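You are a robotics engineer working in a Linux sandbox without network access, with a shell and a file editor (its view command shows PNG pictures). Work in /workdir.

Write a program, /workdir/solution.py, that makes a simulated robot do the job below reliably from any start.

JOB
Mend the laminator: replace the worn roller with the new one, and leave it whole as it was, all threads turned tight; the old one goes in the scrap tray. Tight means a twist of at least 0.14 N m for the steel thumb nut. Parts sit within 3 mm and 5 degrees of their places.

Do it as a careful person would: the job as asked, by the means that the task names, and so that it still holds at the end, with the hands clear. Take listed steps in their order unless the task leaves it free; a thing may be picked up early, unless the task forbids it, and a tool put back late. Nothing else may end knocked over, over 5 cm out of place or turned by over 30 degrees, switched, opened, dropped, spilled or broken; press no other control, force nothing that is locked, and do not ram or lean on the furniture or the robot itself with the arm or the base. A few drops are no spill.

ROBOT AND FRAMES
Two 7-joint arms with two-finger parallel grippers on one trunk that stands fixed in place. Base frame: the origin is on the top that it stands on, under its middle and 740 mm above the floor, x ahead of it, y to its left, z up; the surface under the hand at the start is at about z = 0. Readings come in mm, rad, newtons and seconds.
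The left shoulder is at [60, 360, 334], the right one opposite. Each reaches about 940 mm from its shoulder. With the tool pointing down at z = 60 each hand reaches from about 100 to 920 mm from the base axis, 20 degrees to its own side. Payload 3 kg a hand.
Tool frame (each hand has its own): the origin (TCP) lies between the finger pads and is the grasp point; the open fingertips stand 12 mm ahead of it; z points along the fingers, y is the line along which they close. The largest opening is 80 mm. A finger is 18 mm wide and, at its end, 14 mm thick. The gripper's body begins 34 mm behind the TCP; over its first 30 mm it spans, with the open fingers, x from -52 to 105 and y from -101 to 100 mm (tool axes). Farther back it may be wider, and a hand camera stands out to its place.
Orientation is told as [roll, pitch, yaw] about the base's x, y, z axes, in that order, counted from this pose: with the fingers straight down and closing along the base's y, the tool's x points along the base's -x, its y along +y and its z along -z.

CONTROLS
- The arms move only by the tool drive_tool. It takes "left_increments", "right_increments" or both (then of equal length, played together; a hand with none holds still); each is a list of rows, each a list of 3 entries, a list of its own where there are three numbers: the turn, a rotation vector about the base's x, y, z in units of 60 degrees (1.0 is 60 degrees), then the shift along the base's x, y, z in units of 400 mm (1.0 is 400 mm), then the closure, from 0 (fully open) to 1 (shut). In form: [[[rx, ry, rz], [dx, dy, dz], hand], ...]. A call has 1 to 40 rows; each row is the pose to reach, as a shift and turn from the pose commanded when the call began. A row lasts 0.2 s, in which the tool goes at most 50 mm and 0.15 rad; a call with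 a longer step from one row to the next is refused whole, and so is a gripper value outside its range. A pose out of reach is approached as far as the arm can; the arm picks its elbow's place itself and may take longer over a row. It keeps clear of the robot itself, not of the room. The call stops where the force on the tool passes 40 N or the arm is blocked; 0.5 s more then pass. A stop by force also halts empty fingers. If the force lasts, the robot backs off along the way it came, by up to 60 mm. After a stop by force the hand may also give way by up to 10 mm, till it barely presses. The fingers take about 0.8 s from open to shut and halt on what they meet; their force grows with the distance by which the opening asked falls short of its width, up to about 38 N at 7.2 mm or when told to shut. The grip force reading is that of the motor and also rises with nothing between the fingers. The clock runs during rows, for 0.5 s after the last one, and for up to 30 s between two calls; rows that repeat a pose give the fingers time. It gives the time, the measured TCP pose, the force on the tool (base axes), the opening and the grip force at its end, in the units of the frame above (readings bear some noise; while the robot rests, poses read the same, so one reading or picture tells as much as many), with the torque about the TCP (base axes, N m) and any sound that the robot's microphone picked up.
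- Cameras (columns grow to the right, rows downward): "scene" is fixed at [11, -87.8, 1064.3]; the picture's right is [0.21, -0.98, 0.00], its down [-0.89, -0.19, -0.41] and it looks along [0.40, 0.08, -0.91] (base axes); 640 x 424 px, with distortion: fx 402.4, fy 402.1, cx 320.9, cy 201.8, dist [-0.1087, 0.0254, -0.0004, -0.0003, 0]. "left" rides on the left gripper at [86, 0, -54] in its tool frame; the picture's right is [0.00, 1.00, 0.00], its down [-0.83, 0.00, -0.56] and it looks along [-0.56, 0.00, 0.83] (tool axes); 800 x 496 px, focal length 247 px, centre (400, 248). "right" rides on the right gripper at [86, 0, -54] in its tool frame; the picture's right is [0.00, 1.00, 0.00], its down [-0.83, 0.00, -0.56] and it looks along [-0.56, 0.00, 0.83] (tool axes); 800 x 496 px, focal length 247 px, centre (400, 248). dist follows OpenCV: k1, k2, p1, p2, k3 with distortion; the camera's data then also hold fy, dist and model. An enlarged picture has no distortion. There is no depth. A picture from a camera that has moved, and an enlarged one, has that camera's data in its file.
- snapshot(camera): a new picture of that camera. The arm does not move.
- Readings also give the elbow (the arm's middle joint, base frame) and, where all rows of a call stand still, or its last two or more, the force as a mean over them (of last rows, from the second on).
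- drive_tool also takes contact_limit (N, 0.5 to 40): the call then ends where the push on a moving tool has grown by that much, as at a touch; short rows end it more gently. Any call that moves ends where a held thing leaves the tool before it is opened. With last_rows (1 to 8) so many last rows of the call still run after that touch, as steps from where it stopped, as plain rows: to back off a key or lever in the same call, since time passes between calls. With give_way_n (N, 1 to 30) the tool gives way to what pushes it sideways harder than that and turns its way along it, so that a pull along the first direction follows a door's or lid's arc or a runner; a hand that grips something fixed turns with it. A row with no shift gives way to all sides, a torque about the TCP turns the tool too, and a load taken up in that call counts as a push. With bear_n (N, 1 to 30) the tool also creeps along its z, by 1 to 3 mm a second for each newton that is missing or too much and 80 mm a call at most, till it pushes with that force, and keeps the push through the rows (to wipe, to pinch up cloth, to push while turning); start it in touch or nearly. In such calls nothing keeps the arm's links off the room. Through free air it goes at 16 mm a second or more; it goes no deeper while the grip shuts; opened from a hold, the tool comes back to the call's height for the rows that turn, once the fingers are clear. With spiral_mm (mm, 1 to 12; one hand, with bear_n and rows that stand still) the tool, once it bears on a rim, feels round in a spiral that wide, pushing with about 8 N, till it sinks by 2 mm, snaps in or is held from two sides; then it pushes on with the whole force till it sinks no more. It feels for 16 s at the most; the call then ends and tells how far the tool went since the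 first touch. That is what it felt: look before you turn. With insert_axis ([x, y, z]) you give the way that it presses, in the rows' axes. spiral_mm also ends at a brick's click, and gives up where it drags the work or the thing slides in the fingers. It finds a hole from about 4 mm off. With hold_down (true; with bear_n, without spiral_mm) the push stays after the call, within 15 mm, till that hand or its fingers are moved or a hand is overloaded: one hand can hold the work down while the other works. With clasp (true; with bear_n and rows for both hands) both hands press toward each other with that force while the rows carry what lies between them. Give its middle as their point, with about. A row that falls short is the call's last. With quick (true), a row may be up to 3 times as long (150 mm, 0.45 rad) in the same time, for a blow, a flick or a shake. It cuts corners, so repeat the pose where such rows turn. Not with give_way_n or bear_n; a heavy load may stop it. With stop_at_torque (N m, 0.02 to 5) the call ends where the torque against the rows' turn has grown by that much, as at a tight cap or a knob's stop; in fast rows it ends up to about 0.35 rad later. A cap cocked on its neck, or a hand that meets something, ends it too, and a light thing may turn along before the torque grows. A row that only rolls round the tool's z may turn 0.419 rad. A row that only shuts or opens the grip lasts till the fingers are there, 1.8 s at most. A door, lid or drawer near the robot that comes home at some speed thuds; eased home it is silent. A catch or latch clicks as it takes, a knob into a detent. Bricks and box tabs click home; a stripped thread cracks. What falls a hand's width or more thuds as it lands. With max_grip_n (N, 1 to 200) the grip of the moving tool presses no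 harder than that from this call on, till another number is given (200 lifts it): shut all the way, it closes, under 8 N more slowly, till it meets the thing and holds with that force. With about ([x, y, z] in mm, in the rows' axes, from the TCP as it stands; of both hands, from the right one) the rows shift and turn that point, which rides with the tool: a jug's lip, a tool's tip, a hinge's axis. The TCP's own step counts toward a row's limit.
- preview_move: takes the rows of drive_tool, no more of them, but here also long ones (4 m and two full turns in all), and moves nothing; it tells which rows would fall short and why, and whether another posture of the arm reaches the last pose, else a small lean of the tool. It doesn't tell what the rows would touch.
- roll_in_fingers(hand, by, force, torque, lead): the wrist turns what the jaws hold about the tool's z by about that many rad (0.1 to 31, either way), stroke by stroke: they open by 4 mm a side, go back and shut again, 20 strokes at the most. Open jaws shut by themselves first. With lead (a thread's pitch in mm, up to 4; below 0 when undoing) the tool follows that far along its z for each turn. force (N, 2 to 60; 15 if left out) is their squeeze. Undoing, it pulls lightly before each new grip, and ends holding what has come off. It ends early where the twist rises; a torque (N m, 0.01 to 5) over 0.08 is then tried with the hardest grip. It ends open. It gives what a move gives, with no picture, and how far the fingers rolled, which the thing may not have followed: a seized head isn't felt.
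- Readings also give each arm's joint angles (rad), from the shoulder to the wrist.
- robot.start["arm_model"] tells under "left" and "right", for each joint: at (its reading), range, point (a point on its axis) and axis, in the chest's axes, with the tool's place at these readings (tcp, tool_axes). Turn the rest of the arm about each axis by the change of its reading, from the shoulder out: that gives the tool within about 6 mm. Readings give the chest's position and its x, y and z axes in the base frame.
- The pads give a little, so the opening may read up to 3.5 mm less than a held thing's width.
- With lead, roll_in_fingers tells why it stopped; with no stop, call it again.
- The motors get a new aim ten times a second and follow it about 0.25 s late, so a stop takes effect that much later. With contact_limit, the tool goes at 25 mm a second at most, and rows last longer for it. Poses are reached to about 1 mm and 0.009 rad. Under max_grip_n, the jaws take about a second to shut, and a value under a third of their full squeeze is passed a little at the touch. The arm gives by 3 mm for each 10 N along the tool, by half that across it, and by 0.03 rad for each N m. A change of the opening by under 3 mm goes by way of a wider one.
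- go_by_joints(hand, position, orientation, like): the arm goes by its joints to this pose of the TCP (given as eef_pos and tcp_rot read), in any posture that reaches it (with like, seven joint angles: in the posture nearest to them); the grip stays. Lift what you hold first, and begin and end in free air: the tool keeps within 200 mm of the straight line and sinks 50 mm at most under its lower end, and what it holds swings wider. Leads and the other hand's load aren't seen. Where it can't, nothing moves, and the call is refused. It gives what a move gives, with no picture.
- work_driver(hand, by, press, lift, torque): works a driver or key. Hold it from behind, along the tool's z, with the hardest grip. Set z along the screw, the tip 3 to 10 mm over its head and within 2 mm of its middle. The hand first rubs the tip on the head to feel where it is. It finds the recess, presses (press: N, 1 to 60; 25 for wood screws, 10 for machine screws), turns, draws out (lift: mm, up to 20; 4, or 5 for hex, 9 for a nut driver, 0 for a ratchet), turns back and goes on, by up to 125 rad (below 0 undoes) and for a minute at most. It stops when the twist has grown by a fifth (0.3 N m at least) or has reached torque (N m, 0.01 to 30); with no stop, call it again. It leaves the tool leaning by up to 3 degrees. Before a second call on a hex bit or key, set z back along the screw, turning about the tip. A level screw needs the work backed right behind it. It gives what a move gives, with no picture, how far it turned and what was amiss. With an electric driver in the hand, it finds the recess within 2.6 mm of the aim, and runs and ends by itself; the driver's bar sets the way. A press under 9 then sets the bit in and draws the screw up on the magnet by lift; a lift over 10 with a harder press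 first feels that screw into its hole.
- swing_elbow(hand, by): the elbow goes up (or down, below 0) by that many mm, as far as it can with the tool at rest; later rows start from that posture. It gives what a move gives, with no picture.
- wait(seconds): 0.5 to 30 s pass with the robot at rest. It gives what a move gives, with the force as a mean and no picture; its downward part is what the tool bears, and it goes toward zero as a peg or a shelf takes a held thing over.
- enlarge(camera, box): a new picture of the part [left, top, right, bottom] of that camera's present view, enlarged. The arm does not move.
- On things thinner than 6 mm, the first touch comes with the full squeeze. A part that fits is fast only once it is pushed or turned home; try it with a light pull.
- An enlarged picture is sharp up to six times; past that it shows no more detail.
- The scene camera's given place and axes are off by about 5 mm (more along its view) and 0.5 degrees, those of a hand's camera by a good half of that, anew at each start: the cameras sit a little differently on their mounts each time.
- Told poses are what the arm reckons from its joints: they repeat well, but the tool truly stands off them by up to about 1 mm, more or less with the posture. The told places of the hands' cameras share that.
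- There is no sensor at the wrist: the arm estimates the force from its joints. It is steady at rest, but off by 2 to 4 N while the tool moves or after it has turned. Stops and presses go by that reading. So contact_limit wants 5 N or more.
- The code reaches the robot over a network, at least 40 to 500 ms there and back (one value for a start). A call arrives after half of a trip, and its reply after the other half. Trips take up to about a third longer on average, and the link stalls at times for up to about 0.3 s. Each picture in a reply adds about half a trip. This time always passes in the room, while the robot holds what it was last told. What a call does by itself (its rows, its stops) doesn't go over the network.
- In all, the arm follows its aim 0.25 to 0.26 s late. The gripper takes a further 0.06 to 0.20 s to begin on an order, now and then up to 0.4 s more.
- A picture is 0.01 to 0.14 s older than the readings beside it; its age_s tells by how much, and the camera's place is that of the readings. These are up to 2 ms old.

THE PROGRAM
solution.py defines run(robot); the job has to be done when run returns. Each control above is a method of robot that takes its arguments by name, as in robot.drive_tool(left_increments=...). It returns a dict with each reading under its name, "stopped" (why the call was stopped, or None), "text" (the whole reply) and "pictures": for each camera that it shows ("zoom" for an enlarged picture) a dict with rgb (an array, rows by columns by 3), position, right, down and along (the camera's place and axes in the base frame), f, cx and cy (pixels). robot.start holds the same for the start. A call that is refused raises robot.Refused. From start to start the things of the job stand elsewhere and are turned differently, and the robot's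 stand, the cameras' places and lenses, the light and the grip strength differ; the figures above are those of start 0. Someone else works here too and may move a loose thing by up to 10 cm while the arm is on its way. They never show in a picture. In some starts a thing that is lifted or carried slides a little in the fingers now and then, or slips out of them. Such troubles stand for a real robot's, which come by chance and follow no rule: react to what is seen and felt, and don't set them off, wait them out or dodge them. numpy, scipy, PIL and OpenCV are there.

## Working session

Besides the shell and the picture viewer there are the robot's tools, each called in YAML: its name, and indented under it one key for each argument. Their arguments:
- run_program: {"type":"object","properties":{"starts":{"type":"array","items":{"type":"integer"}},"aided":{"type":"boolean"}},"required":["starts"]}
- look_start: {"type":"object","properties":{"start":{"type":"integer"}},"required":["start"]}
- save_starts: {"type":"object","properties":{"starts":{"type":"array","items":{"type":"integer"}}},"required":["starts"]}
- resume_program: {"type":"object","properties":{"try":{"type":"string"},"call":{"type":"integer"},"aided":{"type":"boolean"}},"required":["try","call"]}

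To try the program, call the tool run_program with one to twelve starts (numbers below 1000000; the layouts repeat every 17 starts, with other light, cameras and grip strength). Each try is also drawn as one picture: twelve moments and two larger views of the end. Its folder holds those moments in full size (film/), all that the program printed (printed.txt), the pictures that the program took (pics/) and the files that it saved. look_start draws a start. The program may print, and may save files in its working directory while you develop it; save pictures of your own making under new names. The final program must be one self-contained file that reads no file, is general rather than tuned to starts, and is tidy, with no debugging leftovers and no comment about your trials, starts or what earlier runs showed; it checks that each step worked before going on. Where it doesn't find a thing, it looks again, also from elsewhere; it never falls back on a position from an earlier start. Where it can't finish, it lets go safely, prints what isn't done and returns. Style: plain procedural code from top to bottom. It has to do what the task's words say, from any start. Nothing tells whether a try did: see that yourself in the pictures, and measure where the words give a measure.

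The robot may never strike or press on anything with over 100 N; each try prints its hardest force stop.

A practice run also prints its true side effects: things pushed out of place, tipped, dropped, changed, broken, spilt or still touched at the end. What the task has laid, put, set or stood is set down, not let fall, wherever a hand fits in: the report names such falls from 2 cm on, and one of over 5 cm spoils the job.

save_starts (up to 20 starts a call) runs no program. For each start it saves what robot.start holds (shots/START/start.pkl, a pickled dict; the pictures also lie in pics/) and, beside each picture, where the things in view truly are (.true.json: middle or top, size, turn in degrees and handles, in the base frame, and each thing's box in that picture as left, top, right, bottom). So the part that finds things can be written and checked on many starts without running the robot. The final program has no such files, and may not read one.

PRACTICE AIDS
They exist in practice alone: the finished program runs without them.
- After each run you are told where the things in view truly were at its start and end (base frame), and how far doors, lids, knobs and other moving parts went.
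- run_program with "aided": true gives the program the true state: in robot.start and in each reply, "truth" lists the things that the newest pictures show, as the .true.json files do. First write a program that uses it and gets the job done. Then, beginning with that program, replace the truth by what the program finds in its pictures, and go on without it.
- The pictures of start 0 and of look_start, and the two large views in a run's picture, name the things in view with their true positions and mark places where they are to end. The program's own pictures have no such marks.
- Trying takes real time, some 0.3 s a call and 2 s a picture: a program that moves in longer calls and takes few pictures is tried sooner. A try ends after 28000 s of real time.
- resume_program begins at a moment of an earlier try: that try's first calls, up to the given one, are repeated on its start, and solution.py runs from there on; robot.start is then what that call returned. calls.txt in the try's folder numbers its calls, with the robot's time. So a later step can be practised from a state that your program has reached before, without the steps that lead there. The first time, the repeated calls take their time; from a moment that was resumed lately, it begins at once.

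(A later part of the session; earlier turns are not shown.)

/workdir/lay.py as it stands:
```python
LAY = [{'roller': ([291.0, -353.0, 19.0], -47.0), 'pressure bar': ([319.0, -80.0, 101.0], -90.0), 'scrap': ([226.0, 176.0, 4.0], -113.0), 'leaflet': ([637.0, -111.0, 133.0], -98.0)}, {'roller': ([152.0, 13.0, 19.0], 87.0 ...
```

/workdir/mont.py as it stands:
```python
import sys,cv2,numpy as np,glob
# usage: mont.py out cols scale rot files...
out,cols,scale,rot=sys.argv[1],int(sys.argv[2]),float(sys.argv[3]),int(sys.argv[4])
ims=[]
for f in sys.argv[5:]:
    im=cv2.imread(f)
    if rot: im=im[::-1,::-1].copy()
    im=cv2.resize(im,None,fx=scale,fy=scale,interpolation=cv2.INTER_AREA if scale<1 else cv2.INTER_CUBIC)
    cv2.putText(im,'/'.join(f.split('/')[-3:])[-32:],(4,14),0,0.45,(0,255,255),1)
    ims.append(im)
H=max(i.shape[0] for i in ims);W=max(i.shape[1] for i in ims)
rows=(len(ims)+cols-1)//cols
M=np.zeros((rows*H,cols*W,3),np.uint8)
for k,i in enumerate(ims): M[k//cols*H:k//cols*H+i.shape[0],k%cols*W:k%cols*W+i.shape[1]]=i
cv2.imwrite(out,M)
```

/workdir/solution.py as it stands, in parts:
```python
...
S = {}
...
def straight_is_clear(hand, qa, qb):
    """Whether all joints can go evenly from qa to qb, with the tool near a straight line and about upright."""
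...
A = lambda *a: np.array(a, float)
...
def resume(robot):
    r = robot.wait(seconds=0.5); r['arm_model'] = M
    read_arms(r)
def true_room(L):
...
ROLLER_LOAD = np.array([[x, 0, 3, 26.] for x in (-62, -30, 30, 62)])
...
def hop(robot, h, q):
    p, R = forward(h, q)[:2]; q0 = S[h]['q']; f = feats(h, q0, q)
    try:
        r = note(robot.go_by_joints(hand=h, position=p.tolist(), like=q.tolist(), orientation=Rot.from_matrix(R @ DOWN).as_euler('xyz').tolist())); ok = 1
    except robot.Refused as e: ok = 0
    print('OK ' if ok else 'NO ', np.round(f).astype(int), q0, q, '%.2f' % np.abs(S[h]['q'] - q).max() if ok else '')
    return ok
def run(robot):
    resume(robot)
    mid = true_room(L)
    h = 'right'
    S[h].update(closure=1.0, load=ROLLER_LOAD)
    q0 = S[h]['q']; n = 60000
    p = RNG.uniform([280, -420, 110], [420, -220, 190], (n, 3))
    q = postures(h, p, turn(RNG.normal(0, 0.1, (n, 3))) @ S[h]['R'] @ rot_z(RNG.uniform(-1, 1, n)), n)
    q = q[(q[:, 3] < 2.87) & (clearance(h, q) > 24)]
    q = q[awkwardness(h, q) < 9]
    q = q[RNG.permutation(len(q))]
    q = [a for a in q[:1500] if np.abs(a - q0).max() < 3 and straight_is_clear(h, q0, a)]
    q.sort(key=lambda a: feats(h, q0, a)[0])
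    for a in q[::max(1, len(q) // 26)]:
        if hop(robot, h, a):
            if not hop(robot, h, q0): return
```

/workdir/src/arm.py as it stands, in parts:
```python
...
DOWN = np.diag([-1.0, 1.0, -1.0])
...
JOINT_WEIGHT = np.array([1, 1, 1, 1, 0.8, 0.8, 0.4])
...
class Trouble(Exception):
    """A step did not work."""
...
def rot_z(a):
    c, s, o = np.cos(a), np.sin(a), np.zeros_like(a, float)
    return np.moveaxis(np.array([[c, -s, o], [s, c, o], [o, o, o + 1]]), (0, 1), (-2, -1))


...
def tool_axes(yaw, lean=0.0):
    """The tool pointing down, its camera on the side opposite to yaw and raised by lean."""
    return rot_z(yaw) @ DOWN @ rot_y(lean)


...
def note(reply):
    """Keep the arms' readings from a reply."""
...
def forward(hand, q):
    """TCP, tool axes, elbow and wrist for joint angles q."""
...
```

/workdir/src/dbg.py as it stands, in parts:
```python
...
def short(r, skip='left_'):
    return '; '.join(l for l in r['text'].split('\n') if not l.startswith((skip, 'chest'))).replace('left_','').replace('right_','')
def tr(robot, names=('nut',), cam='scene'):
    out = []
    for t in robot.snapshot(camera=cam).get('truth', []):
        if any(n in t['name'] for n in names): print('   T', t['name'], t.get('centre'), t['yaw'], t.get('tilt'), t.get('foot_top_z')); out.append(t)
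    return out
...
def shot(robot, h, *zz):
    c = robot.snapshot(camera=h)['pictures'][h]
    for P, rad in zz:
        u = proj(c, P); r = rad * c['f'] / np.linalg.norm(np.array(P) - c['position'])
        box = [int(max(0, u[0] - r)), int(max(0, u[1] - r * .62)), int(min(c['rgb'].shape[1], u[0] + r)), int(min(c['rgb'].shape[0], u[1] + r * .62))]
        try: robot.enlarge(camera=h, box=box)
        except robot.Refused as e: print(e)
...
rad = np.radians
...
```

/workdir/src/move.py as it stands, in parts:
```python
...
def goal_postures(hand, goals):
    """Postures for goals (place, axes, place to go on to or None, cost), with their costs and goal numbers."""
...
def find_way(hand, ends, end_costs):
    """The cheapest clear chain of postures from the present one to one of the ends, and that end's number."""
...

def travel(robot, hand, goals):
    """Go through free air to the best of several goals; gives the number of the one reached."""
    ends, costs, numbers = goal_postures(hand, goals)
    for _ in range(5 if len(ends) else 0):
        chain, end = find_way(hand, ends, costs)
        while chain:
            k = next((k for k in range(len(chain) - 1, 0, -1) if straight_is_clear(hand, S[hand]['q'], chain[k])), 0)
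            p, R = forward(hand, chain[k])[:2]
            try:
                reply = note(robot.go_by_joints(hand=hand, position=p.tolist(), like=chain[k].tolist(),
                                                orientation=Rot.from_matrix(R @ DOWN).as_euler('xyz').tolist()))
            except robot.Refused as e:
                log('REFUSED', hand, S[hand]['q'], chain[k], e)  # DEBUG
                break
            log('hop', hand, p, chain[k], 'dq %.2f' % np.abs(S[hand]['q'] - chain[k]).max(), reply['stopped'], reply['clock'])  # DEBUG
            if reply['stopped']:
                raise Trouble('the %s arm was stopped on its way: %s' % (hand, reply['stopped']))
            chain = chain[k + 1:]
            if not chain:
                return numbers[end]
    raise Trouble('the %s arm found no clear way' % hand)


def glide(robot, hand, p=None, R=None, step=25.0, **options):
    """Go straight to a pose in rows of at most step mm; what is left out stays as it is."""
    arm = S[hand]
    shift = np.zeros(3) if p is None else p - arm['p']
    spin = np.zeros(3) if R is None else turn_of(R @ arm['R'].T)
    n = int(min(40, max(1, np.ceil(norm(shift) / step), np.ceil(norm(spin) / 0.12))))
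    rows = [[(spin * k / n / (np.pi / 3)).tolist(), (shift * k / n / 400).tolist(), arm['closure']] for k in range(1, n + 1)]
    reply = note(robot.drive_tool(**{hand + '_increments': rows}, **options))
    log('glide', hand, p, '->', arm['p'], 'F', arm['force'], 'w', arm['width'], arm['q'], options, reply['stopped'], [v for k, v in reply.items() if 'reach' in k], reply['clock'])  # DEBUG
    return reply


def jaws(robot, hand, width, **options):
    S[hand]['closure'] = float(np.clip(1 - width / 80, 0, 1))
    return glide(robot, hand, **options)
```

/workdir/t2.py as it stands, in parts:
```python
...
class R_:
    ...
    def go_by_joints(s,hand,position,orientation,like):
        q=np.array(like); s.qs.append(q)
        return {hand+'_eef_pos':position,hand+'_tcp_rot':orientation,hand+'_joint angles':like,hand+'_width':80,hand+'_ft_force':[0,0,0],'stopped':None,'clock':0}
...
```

```bash
cd /workdir && cat $(ls -d runs/* | tail -1)/printed.txt | cut -c1-150
```

```text
OK  [ 1  1  1  6  0 52] [ 0.36  0.02 -0.06  2.79  2.7  -0.3   1.54] [ 1.6  -0.05 -1.04  2.78  2.67 -0.39  1.78] 0.12
OK  [ 1  1  1  5  0 54] [ 1.49 -0.05 -0.92  2.78  2.68 -0.38  1.77] [ 0.36  0.02 -0.06  2.79  2.7  -0.3   1.54] 0.24
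NO  [ 3  3  2  9  0 60] [ 0.59  0.02 -0.3   2.79  2.73 -0.29  1.51] [-1.75  0.09  2.17  2.72  2.59 -0.38  1.24] 
OK  [ 4  4  2  1  0 62] [ 0.59  0.02 -0.3   2.79  2.73 -0.29  1.51] [ 0.74  0.13 -0.35  2.62  2.72 -0.34  1.66] 0.09
OK  [ 3  3  2  1  0 62] [ 0.66  0.13 -0.27  2.63  2.69 -0.34  1.69] [ 0.36  0.02 -0.06  2.79  2.7  -0.3   1.54] 0.21
OK  [ 4  4  2  4  0 62] [ 0.57  0.02 -0.27  2.79  2.71 -0.29  1.53] [-0.32  0.07  0.33  2.56  2.76 -0.49  1.96] 0.03
OK  [ 4  4  2  5  0 62] [-0.29  0.07  0.3   2.56  2.77 -0.48  1.95] [ 0.36  0.02 -0.06  2.79  2.7  -0.3   1.54] 0.51
NO  [ 5  3  5 29  0 61] [-0.14  0.02  0.46  2.8   2.67 -0.3   1.58] [ 2.23 -0.15 -2.26  2.56  2.79 -0.42  0.93] 
OK  [ 5  5  2  1  0 61] [-0.14  0.02  0.46  2.8   2.67 -0.3   1.58] [-0.5   0.08  0.73  2.65  2.79 -0.5   1.58] 0.02
OK  [ 5  5  3  3  0 62] [-0.49  0.09  0.72  2.65  2.78 -0.5   1.59] [ 0.36  0.02 -0.06  2.79  2.7  -0.3   1.54] 0.28
OK  [ 5  5  3  4  0 61] [ 0.08  0.01  0.23  2.8   2.69 -0.3   1.56] [ 0.56 -0.19 -0.44  2.81  2.58 -0.44  0.93] 0.02
OK  [ 5  5  3  4  0 62] [ 0.54 -0.19 -0.42  2.81  2.59 -0.45  0.92] [ 0.36  0.02 -0.06  2.79  2.7  -0.3   1.54] 0.17
OK  [ 6  6  3  2  0 62] [ 0.53  0.02 -0.23  2.79  2.72 -0.3   1.52] [ 0.21 -0.1  -0.13  2.79  2.77 -0.27  1.15] 0.03
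OK  [ 6  6  3  1  0 62] [ 0.19 -0.1  -0.1   2.79  2.77 -0.27  1.15] [ 0.36  0.02 -0.06  2.79  2.7  -0.3   1.54] 0.12
OK  [ 6  6  3  3  0 62] [ 0.25  0.01  0.07  2.8   2.68 -0.29  1.57] [-0.19  0.24  0.49  2.49  2.6  -0.5   1.23] 0.01
OK  [ 6  6  3  4  0 62] [-0.18  0.23  0.48  2.49  2.6  -0.49  1.23] [ 0.36  0.02 -0.06  2.79  2.7  -0.3   1.54] 0.16
OK  [ 6  6  3  6  0 62] [ 0.2   0.02  0.1   2.8   2.69 -0.3   1.56] [-0.73  0.21  0.93  2.45  2.65 -0.56  0.66] 0.04
OK  [ 5  5  3  6  0 62] [-0.7   0.2   0.89  2.44  2.68 -0.56  0.63] [ 0.36  0.02 -0.06  2.79  2.7  -0.3   1.54] 0.44
OK  [ 5  5  5 21 12 60] [-0.08  0.02  0.38  2.8   2.69 -0.3   1.56] [-1.23  0.29  1.73  2.79  2.28 -0.41  1.77] 0.02
OK  [ 9  5  6 25 16 61] [-1.22  0.28  1.72  2.79  2.3  -0.41  1.75] [ 0.36  0.02 -0.06  2.79  2.7  -0.3   1.54] 0.44
OK  [ 7  7  4  5  0 62] [-0.09  0.01  0.38  2.79  2.7  -0.3   1.54] [ 0.83 -0.14 -0.51  2.68  2.55 -0.53  1.77] 0.04
OK  [ 7  7  3  3  0 62] [ 0.79 -0.14 -0.47  2.68  2.57 -0.53  1.75] [ 0.36  0.02 -0.06  2.79  2.7  -0.3   1.54] 0.19
OK  [ 7  7  4  9  0 56] [ 0.55  0.02 -0.25  2.79  2.71 -0.29  1.53] [ 1.51 -0.11 -1.39  2.76  2.57 -0.44  0.91] 0.01
OK  [ 7  7  4 10  0 56] [ 1.51 -0.1  -1.39  2.76  2.58 -0.44  0.91] [ 0.36  0.02 -0.06  2.79  2.7  -0.3   1.54] 0.19
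OK  [ 7  7  5  7  0 62] [ 0.54  0.02 -0.25  2.79  2.72 -0.3   1.51] [-1.25  0.13  1.36  2.58  2.8  -0.54  0.58] 0.01
OK  [ 7  7  5  6  0 62] [-1.26  0.14  1.37  2.58  2.81 -0.54  0.58] [ 0.36  0.02 -0.06  2.79  2.7  -0.3   1.54] 0.76
OK  [ 8  8  6 29  0 62] [-0.38  0.02  0.7   2.8   2.65 -0.3   1.61] [ 2.31 -0.21 -2.02  2.64  2.38 -0.51  1.22] 3.24
OK  [ 7  7  4 14  1 62] [-0.92  0.24  1.22  2.65  2.31 -0.53  1.29] [ 0.36  0.02 -0.06  2.79  2.7  -0.3   1.54] 0.60
NO  [ 6  5  2 14  1 51] [-0.23  0.02  0.55  2.8   2.66 -0.3   1.59] [-1.72  0.18  1.94  2.78  2.52 -0.51  1.4 ] 
OK  [ 8  8  4  5  0 62] [-0.23  0.02  0.55  2.8   2.66 -0.3   1.59] [-0.83 -0.09  1.45  2.73  2.65 -0.38  1.89] 0.08
OK  [ 8  8  4  4  0 62] [-0.76 -0.09  1.37  2.74  2.64 -0.38  1.88] [ 0.36  0.02 -0.06  2.79  2.7  -0.3   1.54] 0.67
OK  [ 9  9  5  8  0 62] [-0.31  0.01  0.61  2.8   2.68 -0.3   1.56] [ 1.79  0.1  -1.57  2.58  2.83 -0.42  0.91] 0.05
OK  [ 9  9  4  6  0 62] [ 1.81  0.09 -1.58  2.58  2.79 -0.43  0.96] [ 0.36  0.02 -0.06  2.79  2.7  -0.3   1.54] 0.50
NO  [11  5  6 27  5 45] [ 0.85  0.02 -0.56  2.79  2.74 -0.3   1.49] [-2.31  0.19  2.46  2.76  2.75 -0.52  0.67] 
NO  [ 8  7  6 43  0 62] [ 0.85  0.02 -0.56  2.79  2.74 -0.3   1.49] [ 2.   -0.46 -1.86  2.49  2.38 -0.53  0.89] 
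NO  [11 11  7 23 20 62] [ 0.85  0.02 -0.56  2.79  2.74 -0.3   1.49] [-1.72  0.31  2.02  2.74  2.39 -0.39  1.55] 
OK  [11 11  6  4  0 62] [ 0.85  0.02 -0.56  2.79  2.74 -0.3   1.49] [-0.88 -0.08  1.32  2.81  2.3  -0.26  1.96] 0.06
OK  [11 11  5  1  0 62] [-0.82 -0.08  1.27  2.81  2.28 -0.26  1.99] [ 0.36  0.02 -0.06  2.79  2.7  -0.3   1.54] 0.60
OK  [11 11  6  4  0 62] [-0.23  0.01  0.55  2.8   2.66 -0.29  1.59] [-0.89 -0.09  1.17  2.74  2.56 -0.31  1.01] 0.05
OK  [11 11  6  7  0 62] [-0.84 -0.09  1.12  2.74  2.54 -0.3   1.04] [ 0.36  0.02 -0.06  2.79  2.7  -0.3   1.54] 0.32
OK  [12 12  6  3  0 62] [ 0.05  0.02  0.26  2.8   2.68 -0.3   1.58] [ 0.26 -0.18  0.03  2.82  2.59 -0.23  1.36] 0.16
OK  [12 12  6  3  0 62] [ 0.15 -0.18  0.1   2.8   2.71 -0.23  1.21] [ 0.36  0.02 -0.06  2.79  2.7  -0.3   1.54] 0.27
NO  [13 13  7 30  0 62] [ 0.1   0.02  0.21  2.8   2.68 -0.3   1.57] [ 1.69 -0.28 -1.41  2.67  2.81 -0.55  1.01] 
OK  [13  9  5 20 11 52] [ 0.1   0.02  0.21  2.8   2.68 -0.3   1.57] [-1.02  0.34  1.49  2.77  2.23 -0.57  1.23] 0.02
OK  [ 9  9  6 23 13 50] [-1.02  0.33  1.49  2.77  2.26 -0.56  1.21] [ 0.36  0.02 -0.06  2.79  2.7  -0.3   1.54] 0.74
NO  [17 17 12 43  0 52] [-0.36  0.02  0.68  2.8   2.66 -0.3   1.59] [ 1.72 -0.28 -1.35  2.78  2.44 -0.27  2.  ] 
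```

```bash
cd /workdir && python3 - <<'EOF'
s=open('solution.py').read()
s=s[:s.index('def run(robot)')]+'''def run(robot):
    resume(robot)
    mid = true_room(L)
    h = 'right'
    S[h].update(closure=1.0, load=ROLLER_LOAD)
    q0 = S[h]['q']
    for goal in ([-1.75, 0.09, 2.17, 2.72, 2.59, -0.38, 1.24], [1.69, -0.28, -1.41, 2.67, 2.81, -0.55, 1.01], [0.27, -0.26, -0.02, 2.66, -0.15, 0.83, -0.86]):
        line = np.linspace(q0, goal, 8)
        print('clear', straight_is_clear(h, q0, A(*goal)))
        done = [q0]
        for q in line[1:]:
            if not hop(robot, h, q): break
            done.append(q)
        for q in done[-2::-2] + [q0]:
            if not hop(robot, h, q): return
'''
open('solution.py','w').write(s)
EOF
```

```text
(no output)
```

resume_program:
  try: "010_start0"
  call: 135
  aided: true

```text
start 0: the program ran to its end; ended at 597 s after 36 calls; force stops 0; side effects: np roller is still touched; picture: runs/015_start0/film.png
truly, at the start (base frame, mm): roller middle [291.0, -353.0, 19.0], turned -47.0 degrees; pressure bar middle [319.0, -80.0, 101.0], turned -90.0 degrees; steel thumb nut middle [319.0, 18.0, 117.0], turned -90.0 degrees; steel thumb nut middle [319.0, -178.0, 117.0], turned -90.0 degrees; worn roller middle [319.0, -80.0, 75.0], turned -90.0 degrees; scrap top [226.0, 176.0, 4.0], turned -113.0 degrees; leaflet middle [637.0, -111.0, 133.0], turned -98.0 degrees
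truly, at the end (base frame, mm): roller middle [439.0, -330.0, 141.0], turned 40.0 degrees; pressure bar middle [441.0, 199.0, 7.0], turned -90.0 degrees; steel thumb nut middle [442.0, 298.0, 23.0], turned 99.0 degrees; steel thumb nut middle [189.0, -131.0, 9.0], turned 135.0 degrees; worn roller middle [225.0, 176.0, 23.0], turned -113.0 degrees; scrap top [226.0, 176.0, 4.0], turned -113.0 degrees; leaflet middle [637.0, -111.0, 133.0], turned -98.0 degrees
1  1  0 79] [ 0.63 -0.06 -0.35  2.75  2.76 -0.37  1.36] [ 0.93 -0.11 -0.64  2.74  2.75 -0.41  1.31] 0.03
OK  [ 2  2  1  1  0 73] [ 0.9  -0.1  -0.62  2.73  2.77 -0.41  1.28] [ 1.12 -0.15 -0.83  2.72  2.76 -0.44  1.24] 0.02
OK  [ 3  3  1  0  0 69] [ 1.14 -0.15 -0.85  2.73  2.75 -0.45  1.26] [ 1.31 -0.2  -1.02  2.71  2.78 -0.48  1.16] 0.01
OK  [ 3  3  2  1  0 68] [ 1.32 -0.19 -1.04  2.7   2.78 -0.48  1.16] [ 1.5  -0.24 -1.22  2.69  2.79 -0.51  1.09] 0.02
OK  [ 4  4  2  1  0 67] [ 1.48 -0.23 -1.21  2.69  2.81 -0.51  1.06] [ 1.69 -0.28 -1.41  2.67  2.81 -0.55  1.01] 0.02
OK  [ 4  4  2  1  0 68] [ 1.7  -0.29 -1.42  2.67  2.79 -0.56  1.03] [ 1.5  -0.24 -1.22  2.69  2.79 -0.51  1.09] 0.02
OK  [ 6  6  3  3  0 68] [ 1.51 -0.25 -1.22  2.69  2.77 -0.52  1.11] [ 1.12 -0.15 -0.83  2.72  2.76 -0.44  1.24] 0.08
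OK  [ 3  3  2  3  0 69] [ 1.2  -0.17 -0.89  2.73  2.72 -0.45  1.29] [ 0.74 -0.07 -0.44  2.76  2.73 -0.37  1.39] 0.03
OK  [ 2  2  1  2  0 62] [ 0.77 -0.07 -0.47  2.76  2.73 -0.37  1.39] [ 0.36  0.02 -0.06  2.79  2.7  -0.3   1.54] 0.39
OK  [ 0  0  0  0  0 61] [ 0.75  0.02 -0.45  2.8   2.7  -0.29  1.54] [ 0.36  0.02 -0.06  2.79  2.7  -0.3   1.54] 0.39
clear True
OK  [10 10  5  4  0 61] [ 0.75  0.02 -0.45  2.8   2.7  -0.29  1.54] [ 0.35 -0.02 -0.05  2.77  2.3  -0.14  1.2 ] 0.34
OK  [12 12  6  4  0 97] [ 0.67 -0.02 -0.39  2.76  2.34 -0.14  1.14] [ 0.33 -0.06 -0.05  2.76  1.89  0.03  0.85] 0.03
OK  [ 13  13   7   3   0 111] [ 0.37 -0.07 -0.08  2.76  1.88  0.02  0.86] [ 0.32 -0.1  -0.04  2.74  1.48  0.19  0.51] 0.04
OK  [ 14  14   7   3   0 115] [ 0.36 -0.11 -0.08  2.74  1.46  0.18  0.52] [ 0.31 -0.14 -0.04  2.72  1.07  0.35  0.17] 0.04
OK  [ 13  13   7   3   0 119] [ 0.35 -0.14 -0.07  2.72  1.08  0.34  0.16] [ 0.3  -0.18 -0.03  2.7   0.67  0.51 -0.17] 0.03
OK  [ 13  13   6   4   0 122] [ 0.32 -0.18 -0.06  2.7   0.66  0.5  -0.16] [ 0.28 -0.22 -0.03  2.68  0.26  0.67 -0.52] 0.02
OK  [ 15  15   7   3   0 127] [ 0.3  -0.22 -0.04  2.68  0.26  0.67 -0.51] [ 0.27 -0.26 -0.02  2.66 -0.15  0.83 -0.86] 0.01
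OK  [ 14  14   7   3   0 127] [ 0.27 -0.26 -0.02  2.66 -0.15  0.83 -0.87] [ 0.28 -0.22 -0.03  2.68  0.26  0.67 -0.52] 0.01
OK  [ 23  23  13  14   0 119] [ 0.29 -0.22 -0.04  2.68  0.25  0.67 -0.52] [ 0.31 -0.14 -0.04  2.72  1.07  0.35  0.17] 0.01
OK  [ 24  24  13  12   0 112] [ 0.31 -0.14 -0.04  2.72  1.07  0.35  0.17] [ 0.33 -0.06 -0.05  2.76  1.89  0.03  0.85] 0.07
NO  [19 19 11 16  0 62] [ 0.27 -0.06  0.02  2.76  1.9   0.03  0.84] [ 0.36  0.02 -0.06  2.79  2.7  -0.3   1.54]
```

```bash
cd /workdir && cat $(ls -d runs/* | tail -1)/printed.txt | cut -c1-150
```

```text
clear True
OK  [ 1  1  0  0  0 62] [ 0.36  0.02 -0.06  2.79  2.7  -0.3   1.54] [ 0.06  0.03  0.26  2.78  2.69 -0.31  1.5 ] 0.31
OK  [ 1  1  0  0  0 67] [ 0.36  0.02 -0.05  2.78  2.72 -0.3   1.46] [-0.24  0.04  0.58  2.77  2.67 -0.32  1.45] 0.08
OK  [ 0  0  0  0  0 75] [-0.17  0.03  0.5   2.77  2.69 -0.32  1.43] [-0.55  0.05  0.9   2.76  2.66 -0.33  1.41] 0.39
OK  [ 1  1  0  1  0 64] [-0.17  0.04  0.51  2.76  2.71 -0.33  1.35] [-0.85  0.06  1.22  2.75  2.64 -0.34  1.37] 0.19
OK  [ 1  1  0  1  0 59] [-0.67  0.04  1.02  2.75  2.69 -0.34  1.3 ] [-1.15  0.07  1.53  2.74  2.62 -0.36  1.33] 0.07
OK  [ 1  1  1  0  0 58] [-1.19  0.09  1.59  2.75  2.57 -0.36  1.4 ] [-1.45  0.08  1.85  2.73  2.61 -0.37  1.28] 0.04
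OK  [ 2  2  1  0  0 62] [-1.42  0.09  1.83  2.73  2.57 -0.38  1.32] [-1.75  0.09  2.17  2.72  2.59 -0.38  1.24] 0.10
OK  [ 2  2  1  0  0 62] [-1.65  0.11  2.09  2.73  2.52 -0.39  1.33] [-1.45  0.08  1.85  2.73  2.61 -0.37  1.28] 0.04
OK  [ 2  2  1  1  0 59] [-1.44  0.09  1.85  2.74  2.57 -0.37  1.32] [-0.85  0.06  1.22  2.75  2.64 -0.34  1.37] 0.05
OK  [ 1  1  0  1  0 62] [-0.89  0.05  1.25  2.75  2.66 -0.34  1.34] [-0.24  0.04  0.58  2.77  2.67 -0.32  1.45] 0.08
OK  [ 2  2  1  0  0 62] [-0.33  0.04  0.66  2.77  2.67 -0.33  1.45] [ 0.36  0.02 -0.06  2.79  2.7  -0.3   1.54] 0.70
OK  [ 0  0  0  0  0 61] [-0.33  0.01  0.64  2.8   2.66 -0.3   1.59] [ 0.36  0.02 -0.06  2.79  2.7  -0.3   1.54] 0.70
clear True
OK  [ 1  1  1  2  0 61] [-0.33  0.01  0.64  2.8   2.66 -0.3   1.59] [ 0.55 -0.03 -0.25  2.78  2.72 -0.33  1.46] 0.24
OK  [ 1  1  0  1  0 73] [ 0.31 -0.02 -0.02  2.77  2.74 -0.33  1.43] [ 0.74 -0.07 -0.44  2.76  2.73 -0.37  1.39] 0.11
OK  [ 1  1  1  1  0 79] [ 0.63 -0.06 -0.35  2.75  2.76 -0.37  1.36] [ 0.93 -0.11 -0.64  2.74  2.75 -0.41  1.31] 0.03
OK  [ 2  2  1  1  0 73] [ 0.9  -0.1  -0.62  2.73  2.77 -0.41  1.28] [ 1.12 -0.15 -0.83  2.72  2.76 -0.44  1.24] 0.02
OK  [ 3  3  1  0  0 69] [ 1.14 -0.15 -0.85  2.73  2.75 -0.45  1.26] [ 1.31 -0.2  -1.02  2.71  2.78 -0.48  1.16] 0.01
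OK  [ 3  3  2  1  0 68] [ 1.32 -0.19 -1.04  2.7   2.78 -0.48  1.16] [ 1.5  -0.24 -1.22  2.69  2.79 -0.51  1.09] 0.02
OK  [ 4  4  2  1  0 67] [ 1.48 -0.23 -1.21  2.69  2.81 -0.51  1.06] [ 1.69 -0.28 -1.41  2.67  2.81 -0.55  1.01] 0.02
OK  [ 4  4  2  1  0 68] [ 1.7  -0.29 -1.42  2.67  2.79 -0.56  1.03] [ 1.5  -0.24 -1.22  2.69  2.79 -0.51  1.09] 0.02
OK  [ 6  6  3  3  0 68] [ 1.51 -0.25 -1.22  2.69  2.77 -0.52  1.11] [ 1.12 -0.15 -0.83  2.72  2.76 -0.44  1.24] 0.08
OK  [ 3  3  2  3  0 69] [ 1.2  -0.17 -0.89  2.73  2.72 -0.45  1.29] [ 0.74 -0.07 -0.44  2.76  2.73 -0.37  1.39] 0.03
OK  [ 2  2  1  2  0 62] [ 0.77 -0.07 -0.47  2.76  2.73 -0.37  1.39] [ 0.36  0.02 -0.06  2.79  2.7  -0.3   1.54] 0.39
OK  [ 0  0  0  0  0 61] [ 0.75  0.02 -0.45  2.8   2.7  -0.29  1.54] [ 0.36  0.02 -0.06  2.79  2.7  -0.3   1.54] 0.39
clear True
OK  [10 10  5  4  0 61] [ 0.75  0.02 -0.45  2.8   2.7  -0.29  1.54] [ 0.35 -0.02 -0.05  2.77  2.3  -0.14  1.2 ] 0.34
OK  [12 12  6  4  0 97] [ 0.67 -0.02 -0.39  2.76  2.34 -0.14  1.14] [ 0.33 -0.06 -0.05  2.76  1.89  0.03  0.85] 0.03
OK  [ 13  13   7   3   0 111] [ 0.37 -0.07 -0.08  2.76  1.88  0.02  0.86] [ 0.32 -0.1  -0.04  2.74  1.48  0.19  0.51] 0.04
OK  [ 14  14   7   3   0 115] [ 0.36 -0.11 -0.08  2.74  1.46  0.18  0.52] [ 0.31 -0.14 -0.04  2.72  1.07  0.35  0.17] 0.04
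OK  [ 13  13   7   3   0 119] [ 0.35 -0.14 -0.07  2.72  1.08  0.34  0.16] [ 0.3  -0.18 -0.03  2.7   0.67  0.51 -0.17] 0.03
OK  [ 13  13   6   4   0 122] [ 0.32 -0.18 -0.06  2.7   0.66  0.5  -0.16] [ 0.28 -0.22 -0.03  2.68  0.26  0.67 -0.52] 0.02
OK  [ 15  15   7   3   0 127] [ 0.3  -0.22 -0.04  2.68  0.26  0.67 -0.51] [ 0.27 -0.26 -0.02  2.66 -0.15  0.83 -0.86] 0.01
OK  [ 14  14   7   3   0 127] [ 0.27 -0.26 -0.02  2.66 -0.15  0.83 -0.87] [ 0.28 -0.22 -0.03  2.68  0.26  0.67 -0.52] 0.01
OK  [ 23  23  13  14   0 119] [ 0.29 -0.22 -0.04  2.68  0.25  0.67 -0.52] [ 0.31 -0.14 -0.04  2.72  1.07  0.35  0.17] 0.01
OK  [ 24  24  13  12   0 112] [ 0.31 -0.14 -0.04  2.72  1.07  0.35  0.17] [ 0.33 -0.06 -0.05  2.76  1.89  0.03  0.85] 0.07
NO  [19 19 11 16  0 62] [ 0.27 -0.06  0.02  2.76  1.9   0.03  0.84] [ 0.36  0.02 -0.06  2.79  2.7  -0.3   1.54] 
```

```bash
cd /workdir && python3 - <<'EOF'
s=open('src/move.py').read()
a=s.index('def travel('); b=s.index('def glide(')
s=s[:a]+'''def hops_along(hand, chain):
    """Cut the chain's needless corners, then divide it into short hops."""
    hops = [S[hand]['q']]
    while chain:
        k = next((k for k in range(len(chain) - 1, 0, -1) if straight_is_clear(hand, hops[-1], chain[k])), 0)
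        n = 1 + int(np.abs((chain[k] - hops[-1]) * JOINT_WEIGHT).max() / 0.55)
        hops.extend(np.linspace(hops[-1], chain[k], n + 1)[1:])
        chain = chain[k + 1:]
    return hops[1:]


def travel(robot, hand, goals):
    """Go through free air to the best of several goals; gives the number of the one reached."""
    ends, costs, numbers = goal_postures(hand, goals)
    for _ in range(5 if len(ends) else 0):
        chain, end = find_way(hand, ends, costs)
        hops, refusals = hops_along(hand, chain), 0
        while hops and refusals < 5:
            p, R = forward(hand, hops[0])[:2]
            try:
                reply = note(robot.go_by_joints(hand=hand, position=p.tolist(), like=hops[0].tolist(),
                                                orientation=Rot.from_matrix(R @ DOWN).as_euler('xyz').tolist()))
            except robot.Refused:
                log('REFUSED', hand, S[hand]['q'], hops[0])  # DEBUG
                refusals += 1
                hops.insert(0, (S[hand]['q'] + hops[0]) / 2)
                continue
            log('hop', hand, p, hops[0], 'dq %.2f' % np.abs(S[hand]['q'] - hops[0]).max(), reply['stopped'], reply['clock'])  # DEBUG
            if reply['stopped']:
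                raise Trouble('the %s arm was stopped on its way: %s' % (hand, reply['stopped']))
            hops.pop(0)
            if not hops:
                return numbers[end]
    raise Trouble('the %s arm found no clear way' % hand)


'''+s[b:]
open('src/move.py','w').write(s)
EOF
cat m0.py src/arm.py src/move.py src/dbg.py > solution.py && python3 -c "
from lay import LAY
print('L =',LAY[0])" >> solution.py && cat >> solution.py <<'EOF'
def run(robot):
    global log
    resume(robot)
    mid = true_room(L)
    h = 'right'
    S[h].update(closure=1.0, load=ROLLER_LOAD)
    goals = [(mid + [0, 0, 165], tool_axes(rad(y), .14), mid + [0, 0, 78], 0) for y in (90, -90)]
    k = travel(robot, h, goals); R = goals[k][1]
    log = lambda *a: None
    glide(robot, h, mid + [0, 0, 116], R)
    tr(robot, ('roller',), h)
    shot(robot, h, (S[h]['p'] + R @ [80, 0, 0], 45))
    for dx, dy in ((0, 0), (0, .7), (0, 1.4), (0, 2.1), (0, -.7), (0, -1.4), (0, -2.1), (2, 0), (4, 0)):
        glide(robot, h, mid + [dx, dy, 114], R)
        r = glide(robot, h, mid + [dx, dy, 100], R, step=.8, contact_limit=7)
        print(dx, dy, S[h]['p'] - mid, S[h]['force'], r['stopped'], r['clock'])
        glide(robot, h, S[h]['p'] * [1, 1, 0] + [0, 0, 116], R)
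    tr(robot, ('roller',), h)
    glide(robot, h, mid + [1, 2.5, 112], R)
    r = glide(robot, h, mid + [1, 2.5, 100], R, step=.8, contact_limit=7)
    print(S[h]['p'] - mid, S[h]['force'], r['stopped'], r['clock'])
    r = note(robot.drive_tool(right_increments=[[[0, 0, 0], [0, 0, 0], 1]] * 5, bear_n=10, spiral_mm=5, insert_axis=[0, 0, -1]))
    print(short(r))
    tr(robot, ('roller',), h)
    shot(robot, h, (S[h]['p'] + R @ [80, 0, 0], 45))
EOF
```

```text
(no output)
```

resume_program:
  try: "010_start0"
  call: 135
  aided: true

```text
start 0: the program ran to its end; ended at 609 s after 47 calls; force stops 0; side effects: np roller is still touched; picture: runs/016_start0/film.png
truly, at the start (base frame, mm): roller middle [291.0, -353.0, 19.0], turned -47.0 degrees; pressure bar middle [319.0, -80.0, 101.0], turned -90.0 degrees; steel thumb nut middle [319.0, 18.0, 117.0], turned -90.0 degrees; steel thumb nut middle [319.0, -178.0, 117.0], turned -90.0 degrees; worn roller middle [319.0, -80.0, 75.0], turned -90.0 degrees; scrap top [226.0, 176.0, 4.0], turned -113.0 degrees; leaflet middle [637.0, -111.0, 133.0], turned -98.0 degrees
truly, at the end (base frame, mm): roller middle [319.0, -80.0, 75.0], turned -90.0 degrees; pressure bar middle [441.0, 199.0, 7.0], turned -90.0 degrees; steel thumb nut middle [442.0, 298.0, 23.0], turned 99.0 degrees; steel thumb nut middle [189.0, -131.0, 9.0], turned 135.0 degrees; worn roller middle [225.0, 176.0, 23.0], turned -113.0 degrees; scrap top [226.0, 176.0, 4.0], turned -113.0 degrees; scrap tray middle [226.0, 176.0, 18.0], turned -113.0 degrees; leaflet middle [637.0, -111.0, 133.0], turned -98.0 degrees
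    1.4 109.6] [ 3.5  1.8 -2.5] stopped in row 8 (right hand): the force on the tool changed by as much as was asked; the commanded pose now lies on the row's line, as far along as the tool got 571.3
0 2.1 [  0.2   1.9 109.9] [-0.2  0.7 -0.7] stopped in row 6 (right hand): the force on the tool changed by as much as was asked; the commanded pose now lies on the row's line, as far along as the tool got 574.8
0 -0.7 [  0.8  -0.5 103.9] [ 0.5  1.1 -3.7] stopped in row 16 (right hand): the force on the tool changed by as much as was asked; the commanded pose now lies on the row's line, as far along as the tool got 580.3
0 -1.4 [  0.4  -0.3 103.4] [ 0.3  2.8 -3.3] stopped in row 17 (right hand): the force on the tool changed by as much as was asked; the commanded pose now lies on the row's line, as far along as the tool got 585.9
0 -2.1 [  0.   -1.7 110.7] [-0.7 -0.7 -1.8] stopped in row 6 (right hand): the force on the tool changed by as much as was asked; the commanded pose now lies on the row's line, as far along as the tool got 589.4
2 0 [  2.    0.1 106. ] [ 0.   1.4 -3. ] stopped in row 15 (right hand): the force on the tool changed by as much as was asked; the commanded pose now lies on the row's line, as far along as the tool got 594.6
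4 0 [  4.2  -0.3 109.3] [-2.3 -1.1 -2.7] stopped in row 9 (right hand): the force on the tool changed by as much as was asked; the commanded pose now lies on the row's line, as far along as the tool got 598.6
   T roller [323.0, -81.0, 113.0] -90.0 0 [94.0, 132.0]
   T worn roller [225.0, 176.0, 23.0] -113.0 0 [4.0, 42.0]
[  0.9   2.4 109.9] [-0.2 -1.3 -2.2] stopped in row 5 (right hand): the force on the tool changed by as much as was asked; the commanded pose now lies on the row's line, as far along as the tool got 602.2
clock: 608.8; eef_pos: [319.4, -80.0, 78.5]; tcp_rot: [-0.002, 0.16, 1.569]; ft_force: [0.4, -1.1, -2.9]; mean force: [0.33, -0.79, 2.28]; wrist_torque: [-0.07, 0.09, -0.05]; width: 33.4; finger_force: 37.7; joint angles: [0.714, 0.141, 0.108, 2.69, -0.293, 0.447, -0.475]; elbow: [149.1, -270.9, 635.2]; right joints allow a turn about the tool's z of: [2.618, -3.316]; the right tool went since the first touch: [-0.5, -2.6, -30.5]; stops so far: 6, the hardest at 55 N; stopped in row 5 (right hand): it sank and bears again, or is held from two sides; the commanded pose is now the measured one
   T roller [319.0, -80.0, 75.0] -90.0 0 [56.0, 94.0]
   T worn roller [225.0, 176.0, 23.0] -113.0 0 [4.0, 42.0]
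```

```bash
cd /workdir && head -22 $(ls -d runs/* | tail -1)/printed.txt | cut -c1-170
```

```text
REFUSED right [ 0.36  0.02 -0.06  2.79  2.7  -0.3   1.54] [ 0.34 -0.04 -0.05  2.77  2.13 -0.07  1.06]
hop right [ 348.53 -358.32  114.67] [ 0.35 -0.01 -0.05  2.78  2.42 -0.18  1.3 ] dq 0.07 None 546.1
hop right [ 401.01 -348.51  128.91] [ 0.34 -0.04 -0.05  2.77  2.13 -0.07  1.06] dq 0.03 None 547.4
hop right [ 470.62 -298.89  165.74] [ 0.32 -0.09 -0.04  2.74  1.56  0.15  0.58] dq 0.04 None 549.4
hop right [ 483.69 -246.49  194.96] [ 0.31 -0.15 -0.04  2.71  0.99  0.38  0.1 ] dq 0.05 None 551.3
hop right [ 460.88 -233.14  207.76] [ 0.29 -0.2  -0.03  2.69  0.42  0.6  -0.38] dq 0.04 None 553.0
hop right [ 440.81 -275.57  219.57] [ 0.27 -0.26 -0.02  2.66 -0.15  0.83 -0.86] dq 0.02 None 554.6
hop right [319. -80. 165.] [ 0.77 -0.14  0.09  2.71 -0.13  0.68 -0.62] dq 0.02 None 556.3
   T roller [319.0, -81.0, 113.0] -90.0 0 [94.0, 133.0]
   T worn roller [225.0, 176.0, 23.0] -113.0 0 [4.0, 42.0]
0 0 [  0.1  -0.3 100.2] [ 1.8  0.4 -0.1] None 562.8
0 0.7 [  0.5   0.4 108.1] [ 2.6  2.4 -2.7] stopped in row 12 (right hand): the force on the tool changed by as much as was asked; the commanded pose now lies on the row's
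0 1.4 [  0.    1.4 109.6] [ 3.5  1.8 -2.5] stopped in row 8 (right hand): the force on the tool changed by as much as was asked; the commanded pose now lies on the row's 
0 2.1 [  0.2   1.9 109.9] [-0.2  0.7 -0.7] stopped in row 6 (right hand): the force on the tool changed by as much as was asked; the commanded pose now lies on the row's 
0 -0.7 [  0.8  -0.5 103.9] [ 0.5  1.1 -3.7] stopped in row 16 (right hand): the force on the tool changed by as much as was asked; the commanded pose now lies on the row'
0 -1.4 [  0.4  -0.3 103.4] [ 0.3  2.8 -3.3] stopped in row 17 (right hand): the force on the tool changed by as much as was asked; the commanded pose now lies on the row'
0 -2.1 [  0.   -1.7 110.7] [-0.7 -0.7 -1.8] stopped in row 6 (right hand): the force on the tool changed by as much as was asked; the commanded pose now lies on the row's
2 0 [  2.    0.1 106. ] [ 0.   1.4 -3. ] stopped in row 15 (right hand): the force on the tool changed by as much as was asked; the commanded pose now lies on the row's l
4 0 [  4.2  -0.3 109.3] [-2.3 -1.1 -2.7] stopped in row 9 (right hand): the force on the tool changed by as much as was asked; the commanded pose now lies on the row's li
   T roller [323.0, -81.0, 113.0] -90.0 0 [94.0, 132.0]
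   T worn roller [225.0, 176.0, 23.0] -113.0 0 [4.0, 42.0]
[  0.9   2.4 109.9] [-0.2 -1.3 -2.2] stopped in row 5 (right hand): the force on the tool changed by as much as was asked; the commanded pose now lies on the row's line, 
```

```bash
cd /workdir && tail -3 runs/016_start0/calls.txt && cat m0.py src/arm.py src/move.py src/dbg.py > solution.py && python3 -c "
from lay import LAY
print('L =',LAY[0])" >> solution.py && cat >> solution.py <<'EOF'
def goto(robot, h, p, yaws, hz, lean=0):
    goals = [(A(p[0], p[1], hz), tool_axes(rad(y), lean), A(*p), 0) for y in yaws]
    return goals[travel(robot, h, goals)][1]
def run(robot):
    global log
    resume(robot)
    mid = true_room(L)
    log = lambda *a: None
    h = 'right'
    jaws(robot, h, 56); glide(robot, h, mid + [0, 0, 165])
    travel(robot, h, [(A(400, -330, 520), tool_axes(0, .55), None, 0)])
    h = 'left'
    n = A(442, 298, 29)
    R = goto(robot, h, n, range(0, 360, 30), 80)
    jaws(robot, h, 48, max_grip_n=200); glide(robot, h, n, R); jaws(robot, h, 0); print('nut', S[h]['width']); glide(robot, h, n + [0, 0, 40], R)
    n = A(420, 40, 15)
    R = goto(robot, h, n, [90, -90], 80)
    glide(robot, h, n + [0, 0, 4], R); glide(robot, h, n - [0, 0, 3], R, step=.6, contact_limit=6); print(S[h]['p']); jaws(robot, h, 48); glide(robot, h, n + [0, 0, 70], R)
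    b = A(441, 199, 14.3)
    R = goto(robot, h, b, [90, -90], 80)
    off = 10 * R[:, 0]
    glide(robot, h, b + off, R); jaws(robot, h, 0); print('bar', S[h]['width']); glide(robot, h, b + off + [0, 0, 60], R)
    S[h]['load'] = np.array([[x, 0, 7, 16.] for x in (-110, -70, -30, 30, 60, 90)])
    R = goto(robot, h, mid + [0, 0, 108], [90, -90], 175)
    off = 10 * R[:, 0]
    glide(robot, h, mid + off + [0, 0, 142], R)
    tr(robot, ('bar', 'nut'), 'scene')
    shot(robot, h, (S[h]['p'] + R @ [88, 0, 0], 25))
    for dx, dy, dyaw in ((0, 0, 0), (1, 0, 0), (2, 0, 0), (0, 1, 0), (0, 2, 0), (0, 3, 0), (0, 0, .6), (0, 0, 1.2), (0, 0, 2)):
        Q = rot_z(rad(dyaw)) @ R
        glide(robot, h, mid + off + [dx, dy, 139], Q)
        r = glide(robot, h, mid + off + [dx, dy, 124], Q, step=.8, contact_limit=7)
        print(dx, dy, dyaw, S[h]['p'] - mid - off, S[h]['force'], bool(r['stopped']), r['clock'])
        glide(robot, h, S[h]['p'] * [1, 1, 0] + [0, 0, 141], Q)
    tr(robot, ('bar',), 'scene')
    Q = rot_z(rad(.5)) @ R
    glide(robot, h, mid + off + [1.5, 2.5, 138], Q)
    r = note(robot.drive_tool(left_increments=[[[0, 0, 0], [0, 0, 0], 1]] * 5, bear_n=8, spiral_mm=5, insert_axis=[0, 0, -1]))
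    print(short(r, 'right'))
    tr(robot, ('bar',), 'scene')
    shot(robot, h, (S[h]['p'] + R @ [88, 0, 0], 25))
EOF
```

```text
179 609.0 s snapshot
180 609.2 s snapshot
181 609.3 s enlarge
```

resume_program:
  try: "016_start0"
  call: 181
  aided: true

```text
start 0: the program crashed; ended at 628 s after 14 calls; force stops 0; side effects: np nut0 is still touched; picture: runs/017_start0/film.png
truly, at the start (base frame, mm): roller middle [291.0, -353.0, 19.0], turned -47.0 degrees; pressure bar middle [319.0, -80.0, 101.0], turned -90.0 degrees; steel thumb nut middle [319.0, 18.0, 117.0], turned -90.0 degrees; steel thumb nut middle [319.0, -178.0, 117.0], turned -90.0 degrees; worn roller middle [319.0, -80.0, 75.0], turned -90.0 degrees; scrap top [226.0, 176.0, 4.0], turned -113.0 degrees; leaflet middle [637.0, -111.0, 133.0], turned -98.0 degrees
truly, at the end (base frame, mm): roller middle [319.0, -80.0, 75.0], turned -90.0 degrees; pressure bar middle [441.0, 199.0, 7.0], turned -90.0 degrees; steel thumb nut middle [442.0, 298.0, 63.0], turned 100.0 degrees; steel thumb nut middle [189.0, -131.0, 9.0], turned 135.0 degrees; worn roller middle [225.0, 176.0, 23.0], turned -113.0 degrees; scrap top [226.0, 176.0, 4.0], turned -113.0 degrees; scrap tray middle [226.0, 176.0, 18.0], turned -113.0 degrees; leaflet middle [637.0, -111.0, 133.0], turned -98.0 degrees
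nut 28.8
Traceback (most recent call last):
  File "solution.py", line 353, in run
    R = goto(robot, h, n, [90, -90], 80)
  File "solution.py", line 339, in goto
    return goals[travel(robot, h, goals)][1]
                 ~~~~~~^^^^^^^^^^^^^^^^^
  File "solution.py", line 277, in travel
    raise Trouble('the %s arm found no clear way' % hand)
<run_path>.Trouble: the left arm found no clear way
```

```bash
cd /workdir && D=$(ls -d runs/* | tail -1); head -12 $D/printed.txt | cut -c1-170; tail -2 $D/calls.txt; python3 mont.py v/a.png 2 1 0 runs/016_start0/pics/*{_right,_zoom}.png; ls runs/016_start0/pics $D/pics
```

```text
nut 28.8
Traceback (most recent call last):
  File "solution.py", line 353, in run
    R = goto(robot, h, n, [90, -90], 80)
  File "solution.py", line 339, in goto
    return goals[travel(robot, h, goals)][1]
                 ~~~~~~^^^^^^^^^^^^^^^^^
  File "solution.py", line 277, in travel
194 626.8 s drive_tool
195 628.0 s drive_tool
runs/016_start0/pics:
163_right.json
163_right.png
164_right.json
164_right.png
165_zoom.json
165_zoom.png
194_right.json
194_right.png
199_right.json
199_right.png
200_right.json
200_right.png
201_zoom.json
201_zoom.png

runs/017_start0/pics:
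201_zoom.json
201_zoom.png
```

```bash
cd /workdir && sed -i 's/n = A(420, 40, 15)/n = A(430, 380, 15)/; s/R = goto(robot, h, n, \[90, -90\], 80)/R = goto(robot, h, n, range(0, 360, 30), 80)/' solution.py
```

```text
(no output)
```

resume_program:
  try: "016_start0"
  call: 181
  aided: true

```text
start 0: the program ran to its end; ended at 706 s after 63 calls; force stops 0; side effects: np bar is still touched; picture: runs/018_start0/film.png
truly, at the start (base frame, mm): roller middle [291.0, -353.0, 19.0], turned -47.0 degrees; pressure bar middle [319.0, -80.0, 101.0], turned -90.0 degrees; steel thumb nut middle [319.0, 18.0, 117.0], turned -90.0 degrees; steel thumb nut middle [319.0, -178.0, 117.0], turned -90.0 degrees; worn roller middle [319.0, -80.0, 75.0], turned -90.0 degrees; scrap top [226.0, 176.0, 4.0], turned -113.0 degrees; leaflet middle [637.0, -111.0, 133.0], turned -98.0 degrees
truly, at the end (base frame, mm): roller middle [319.0, -80.0, 75.0], turned -90.0 degrees; pressure bar middle [320.0, -79.0, 101.0], turned -90.0 degrees; steel thumb nut middle [430.0, 380.0, 9.0], turned 100.0 degrees; steel thumb nut middle [189.0, -131.0, 9.0], turned 135.0 degrees; worn roller middle [225.0, 176.0, 23.0], turned -113.0 degrees; scrap top [226.0, 176.0, 4.0], turned -113.0 degrees; scrap tray middle [226.0, 176.0, 18.0], turned -113.0 degrees; leaflet middle [637.0, -111.0, 133.0], turned -98.0 degrees
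nut 28.8
[430.2 379.9  15.5]
bar 25.7
   T pressure bar [319.0, -80.0, 134.0] -91.0 0 [127.0, 142.0]
   T steel thumb nut [430.0, 380.0, 9.0] 100.0 0 [0.0, 17.0]
   T steel thumb nut [189.0, -131.0, 9.0] 135.0 0 [0.0, 17.0]
0 0 0 [ -0.1   0.4 124.7] [-1.   0.7 -2.8] False 653.4
1 0 0 [  0.7   0.6 124.2] [ 3.3  0.1 -4. ] False 659.4
2 0 0 [  1.7  -0.2 131.9] [ 2.9 -0.1 -3.3] True 664.7
0 1 0 [ -0.3   0.9 124.2] [-1.8  1.  -0.4] False 670.7
0 2 0 [ -0.4   1.1 128.1] [ 0.2 -2.7 -0.3] True 676.2
0 3 0 [ -0.3   3.4 132.3] [-1.   0.1 -2. ] True 681.1
0 0 0.6 [  0.3   0.  123.9] [-0.3 -1.2 -0.7] False 687.0
0 0 1.2 [  0.7   0.  125.9] [ 0.3 -1.   3.4] False 693.2
0 0 2 [  0.8   0.  132. ] [-2.  -0.7 -0.6] True 698.1
   T pressure bar [319.0, -80.0, 134.0] -89.0 0 [126.0, 141.0]
clock: 705.7; eef_pos: [319.7, -69.0, 108.9]; tcp_rot: [-0.004, -0.004, -1.569]; ft_force: [-0.1, -0.1, -1.9]; mean force: [-1.91, -0.32, 3.3]; wrist_torque: [0.16, -0.09, 0.1]; width: 25.7; finger_force: 37.7; joint angles: [0.834, 0.269, 0.18, 2.395, -0.094, 0.483, -0.478]; elbow: [158.0, 230.0, 617.0]; left joints allow a turn about the tool's z of: [3.84, -3.316]; the left tool went since the first touch: [-1.6, -1.6, -23.3]; stops so far: 6, the hardest at 55 N; stopped in row 5 (left hand): it sank and bears again, or is held from two sides; the commanded pose is now the measured one
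   T pressure bar [320.0, -79.0, 101.0] -90.0 0 [94.0, 108.0]
```

```bash
cd /workdir && D=$(ls -d runs/* | tail -1); head -12 $D/printed.txt | cut -c1-170; tail -2 $D/calls.txt; python3 mont.py v/a.png 2 1 0 runs/016_start0/pics/{164_right,165_zoom}.png $D/pics/*_left.png $(ls $D/pics/*_zoom.png | tail -2); ls $D/pics
```

```text
nut 28.8
[430.2 379.9  15.5]
bar 25.7
   T pressure bar [319.0, -80.0, 134.0] -91.0 0 [127.0, 142.0]
   T steel thumb nut [430.0, 380.0, 9.0] 100.0 0 [0.0, 17.0]
   T steel thumb nut [189.0, -131.0, 9.0] 135.0 0 [0.0, 17.0]
0 0 0 [ -0.1   0.4 124.7] [-1.   0.7 -2.8] False 653.4
1 0 0 [  0.7   0.6 124.2] [ 3.3  0.1 -4. ] False 659.4
2 0 0 [  1.7  -0.2 131.9] [ 2.9 -0.1 -3.3] True 664.7
0 1 0 [ -0.3   0.9 124.2] [-1.8  1.  -0.4] False 670.7
0 2 0 [ -0.4   1.1 128.1] [ 0.2 -2.7 -0.3] True 676.2
0 3 0 [ -0.3   3.4 132.3] [-1.   0.1 -2. ] True 681.1
243 706.0 s snapshot
244 706.2 s enlarge
202_zoom.json
202_zoom.png
231_scene.json
231_scene.png
232_left.json
232_left.png
233_zoom.json
233_zoom.png
262_scene.json
262_scene.png
265_scene.json
265_scene.png
266_left.json
266_left.png
267_zoom.json
267_zoom.png
```

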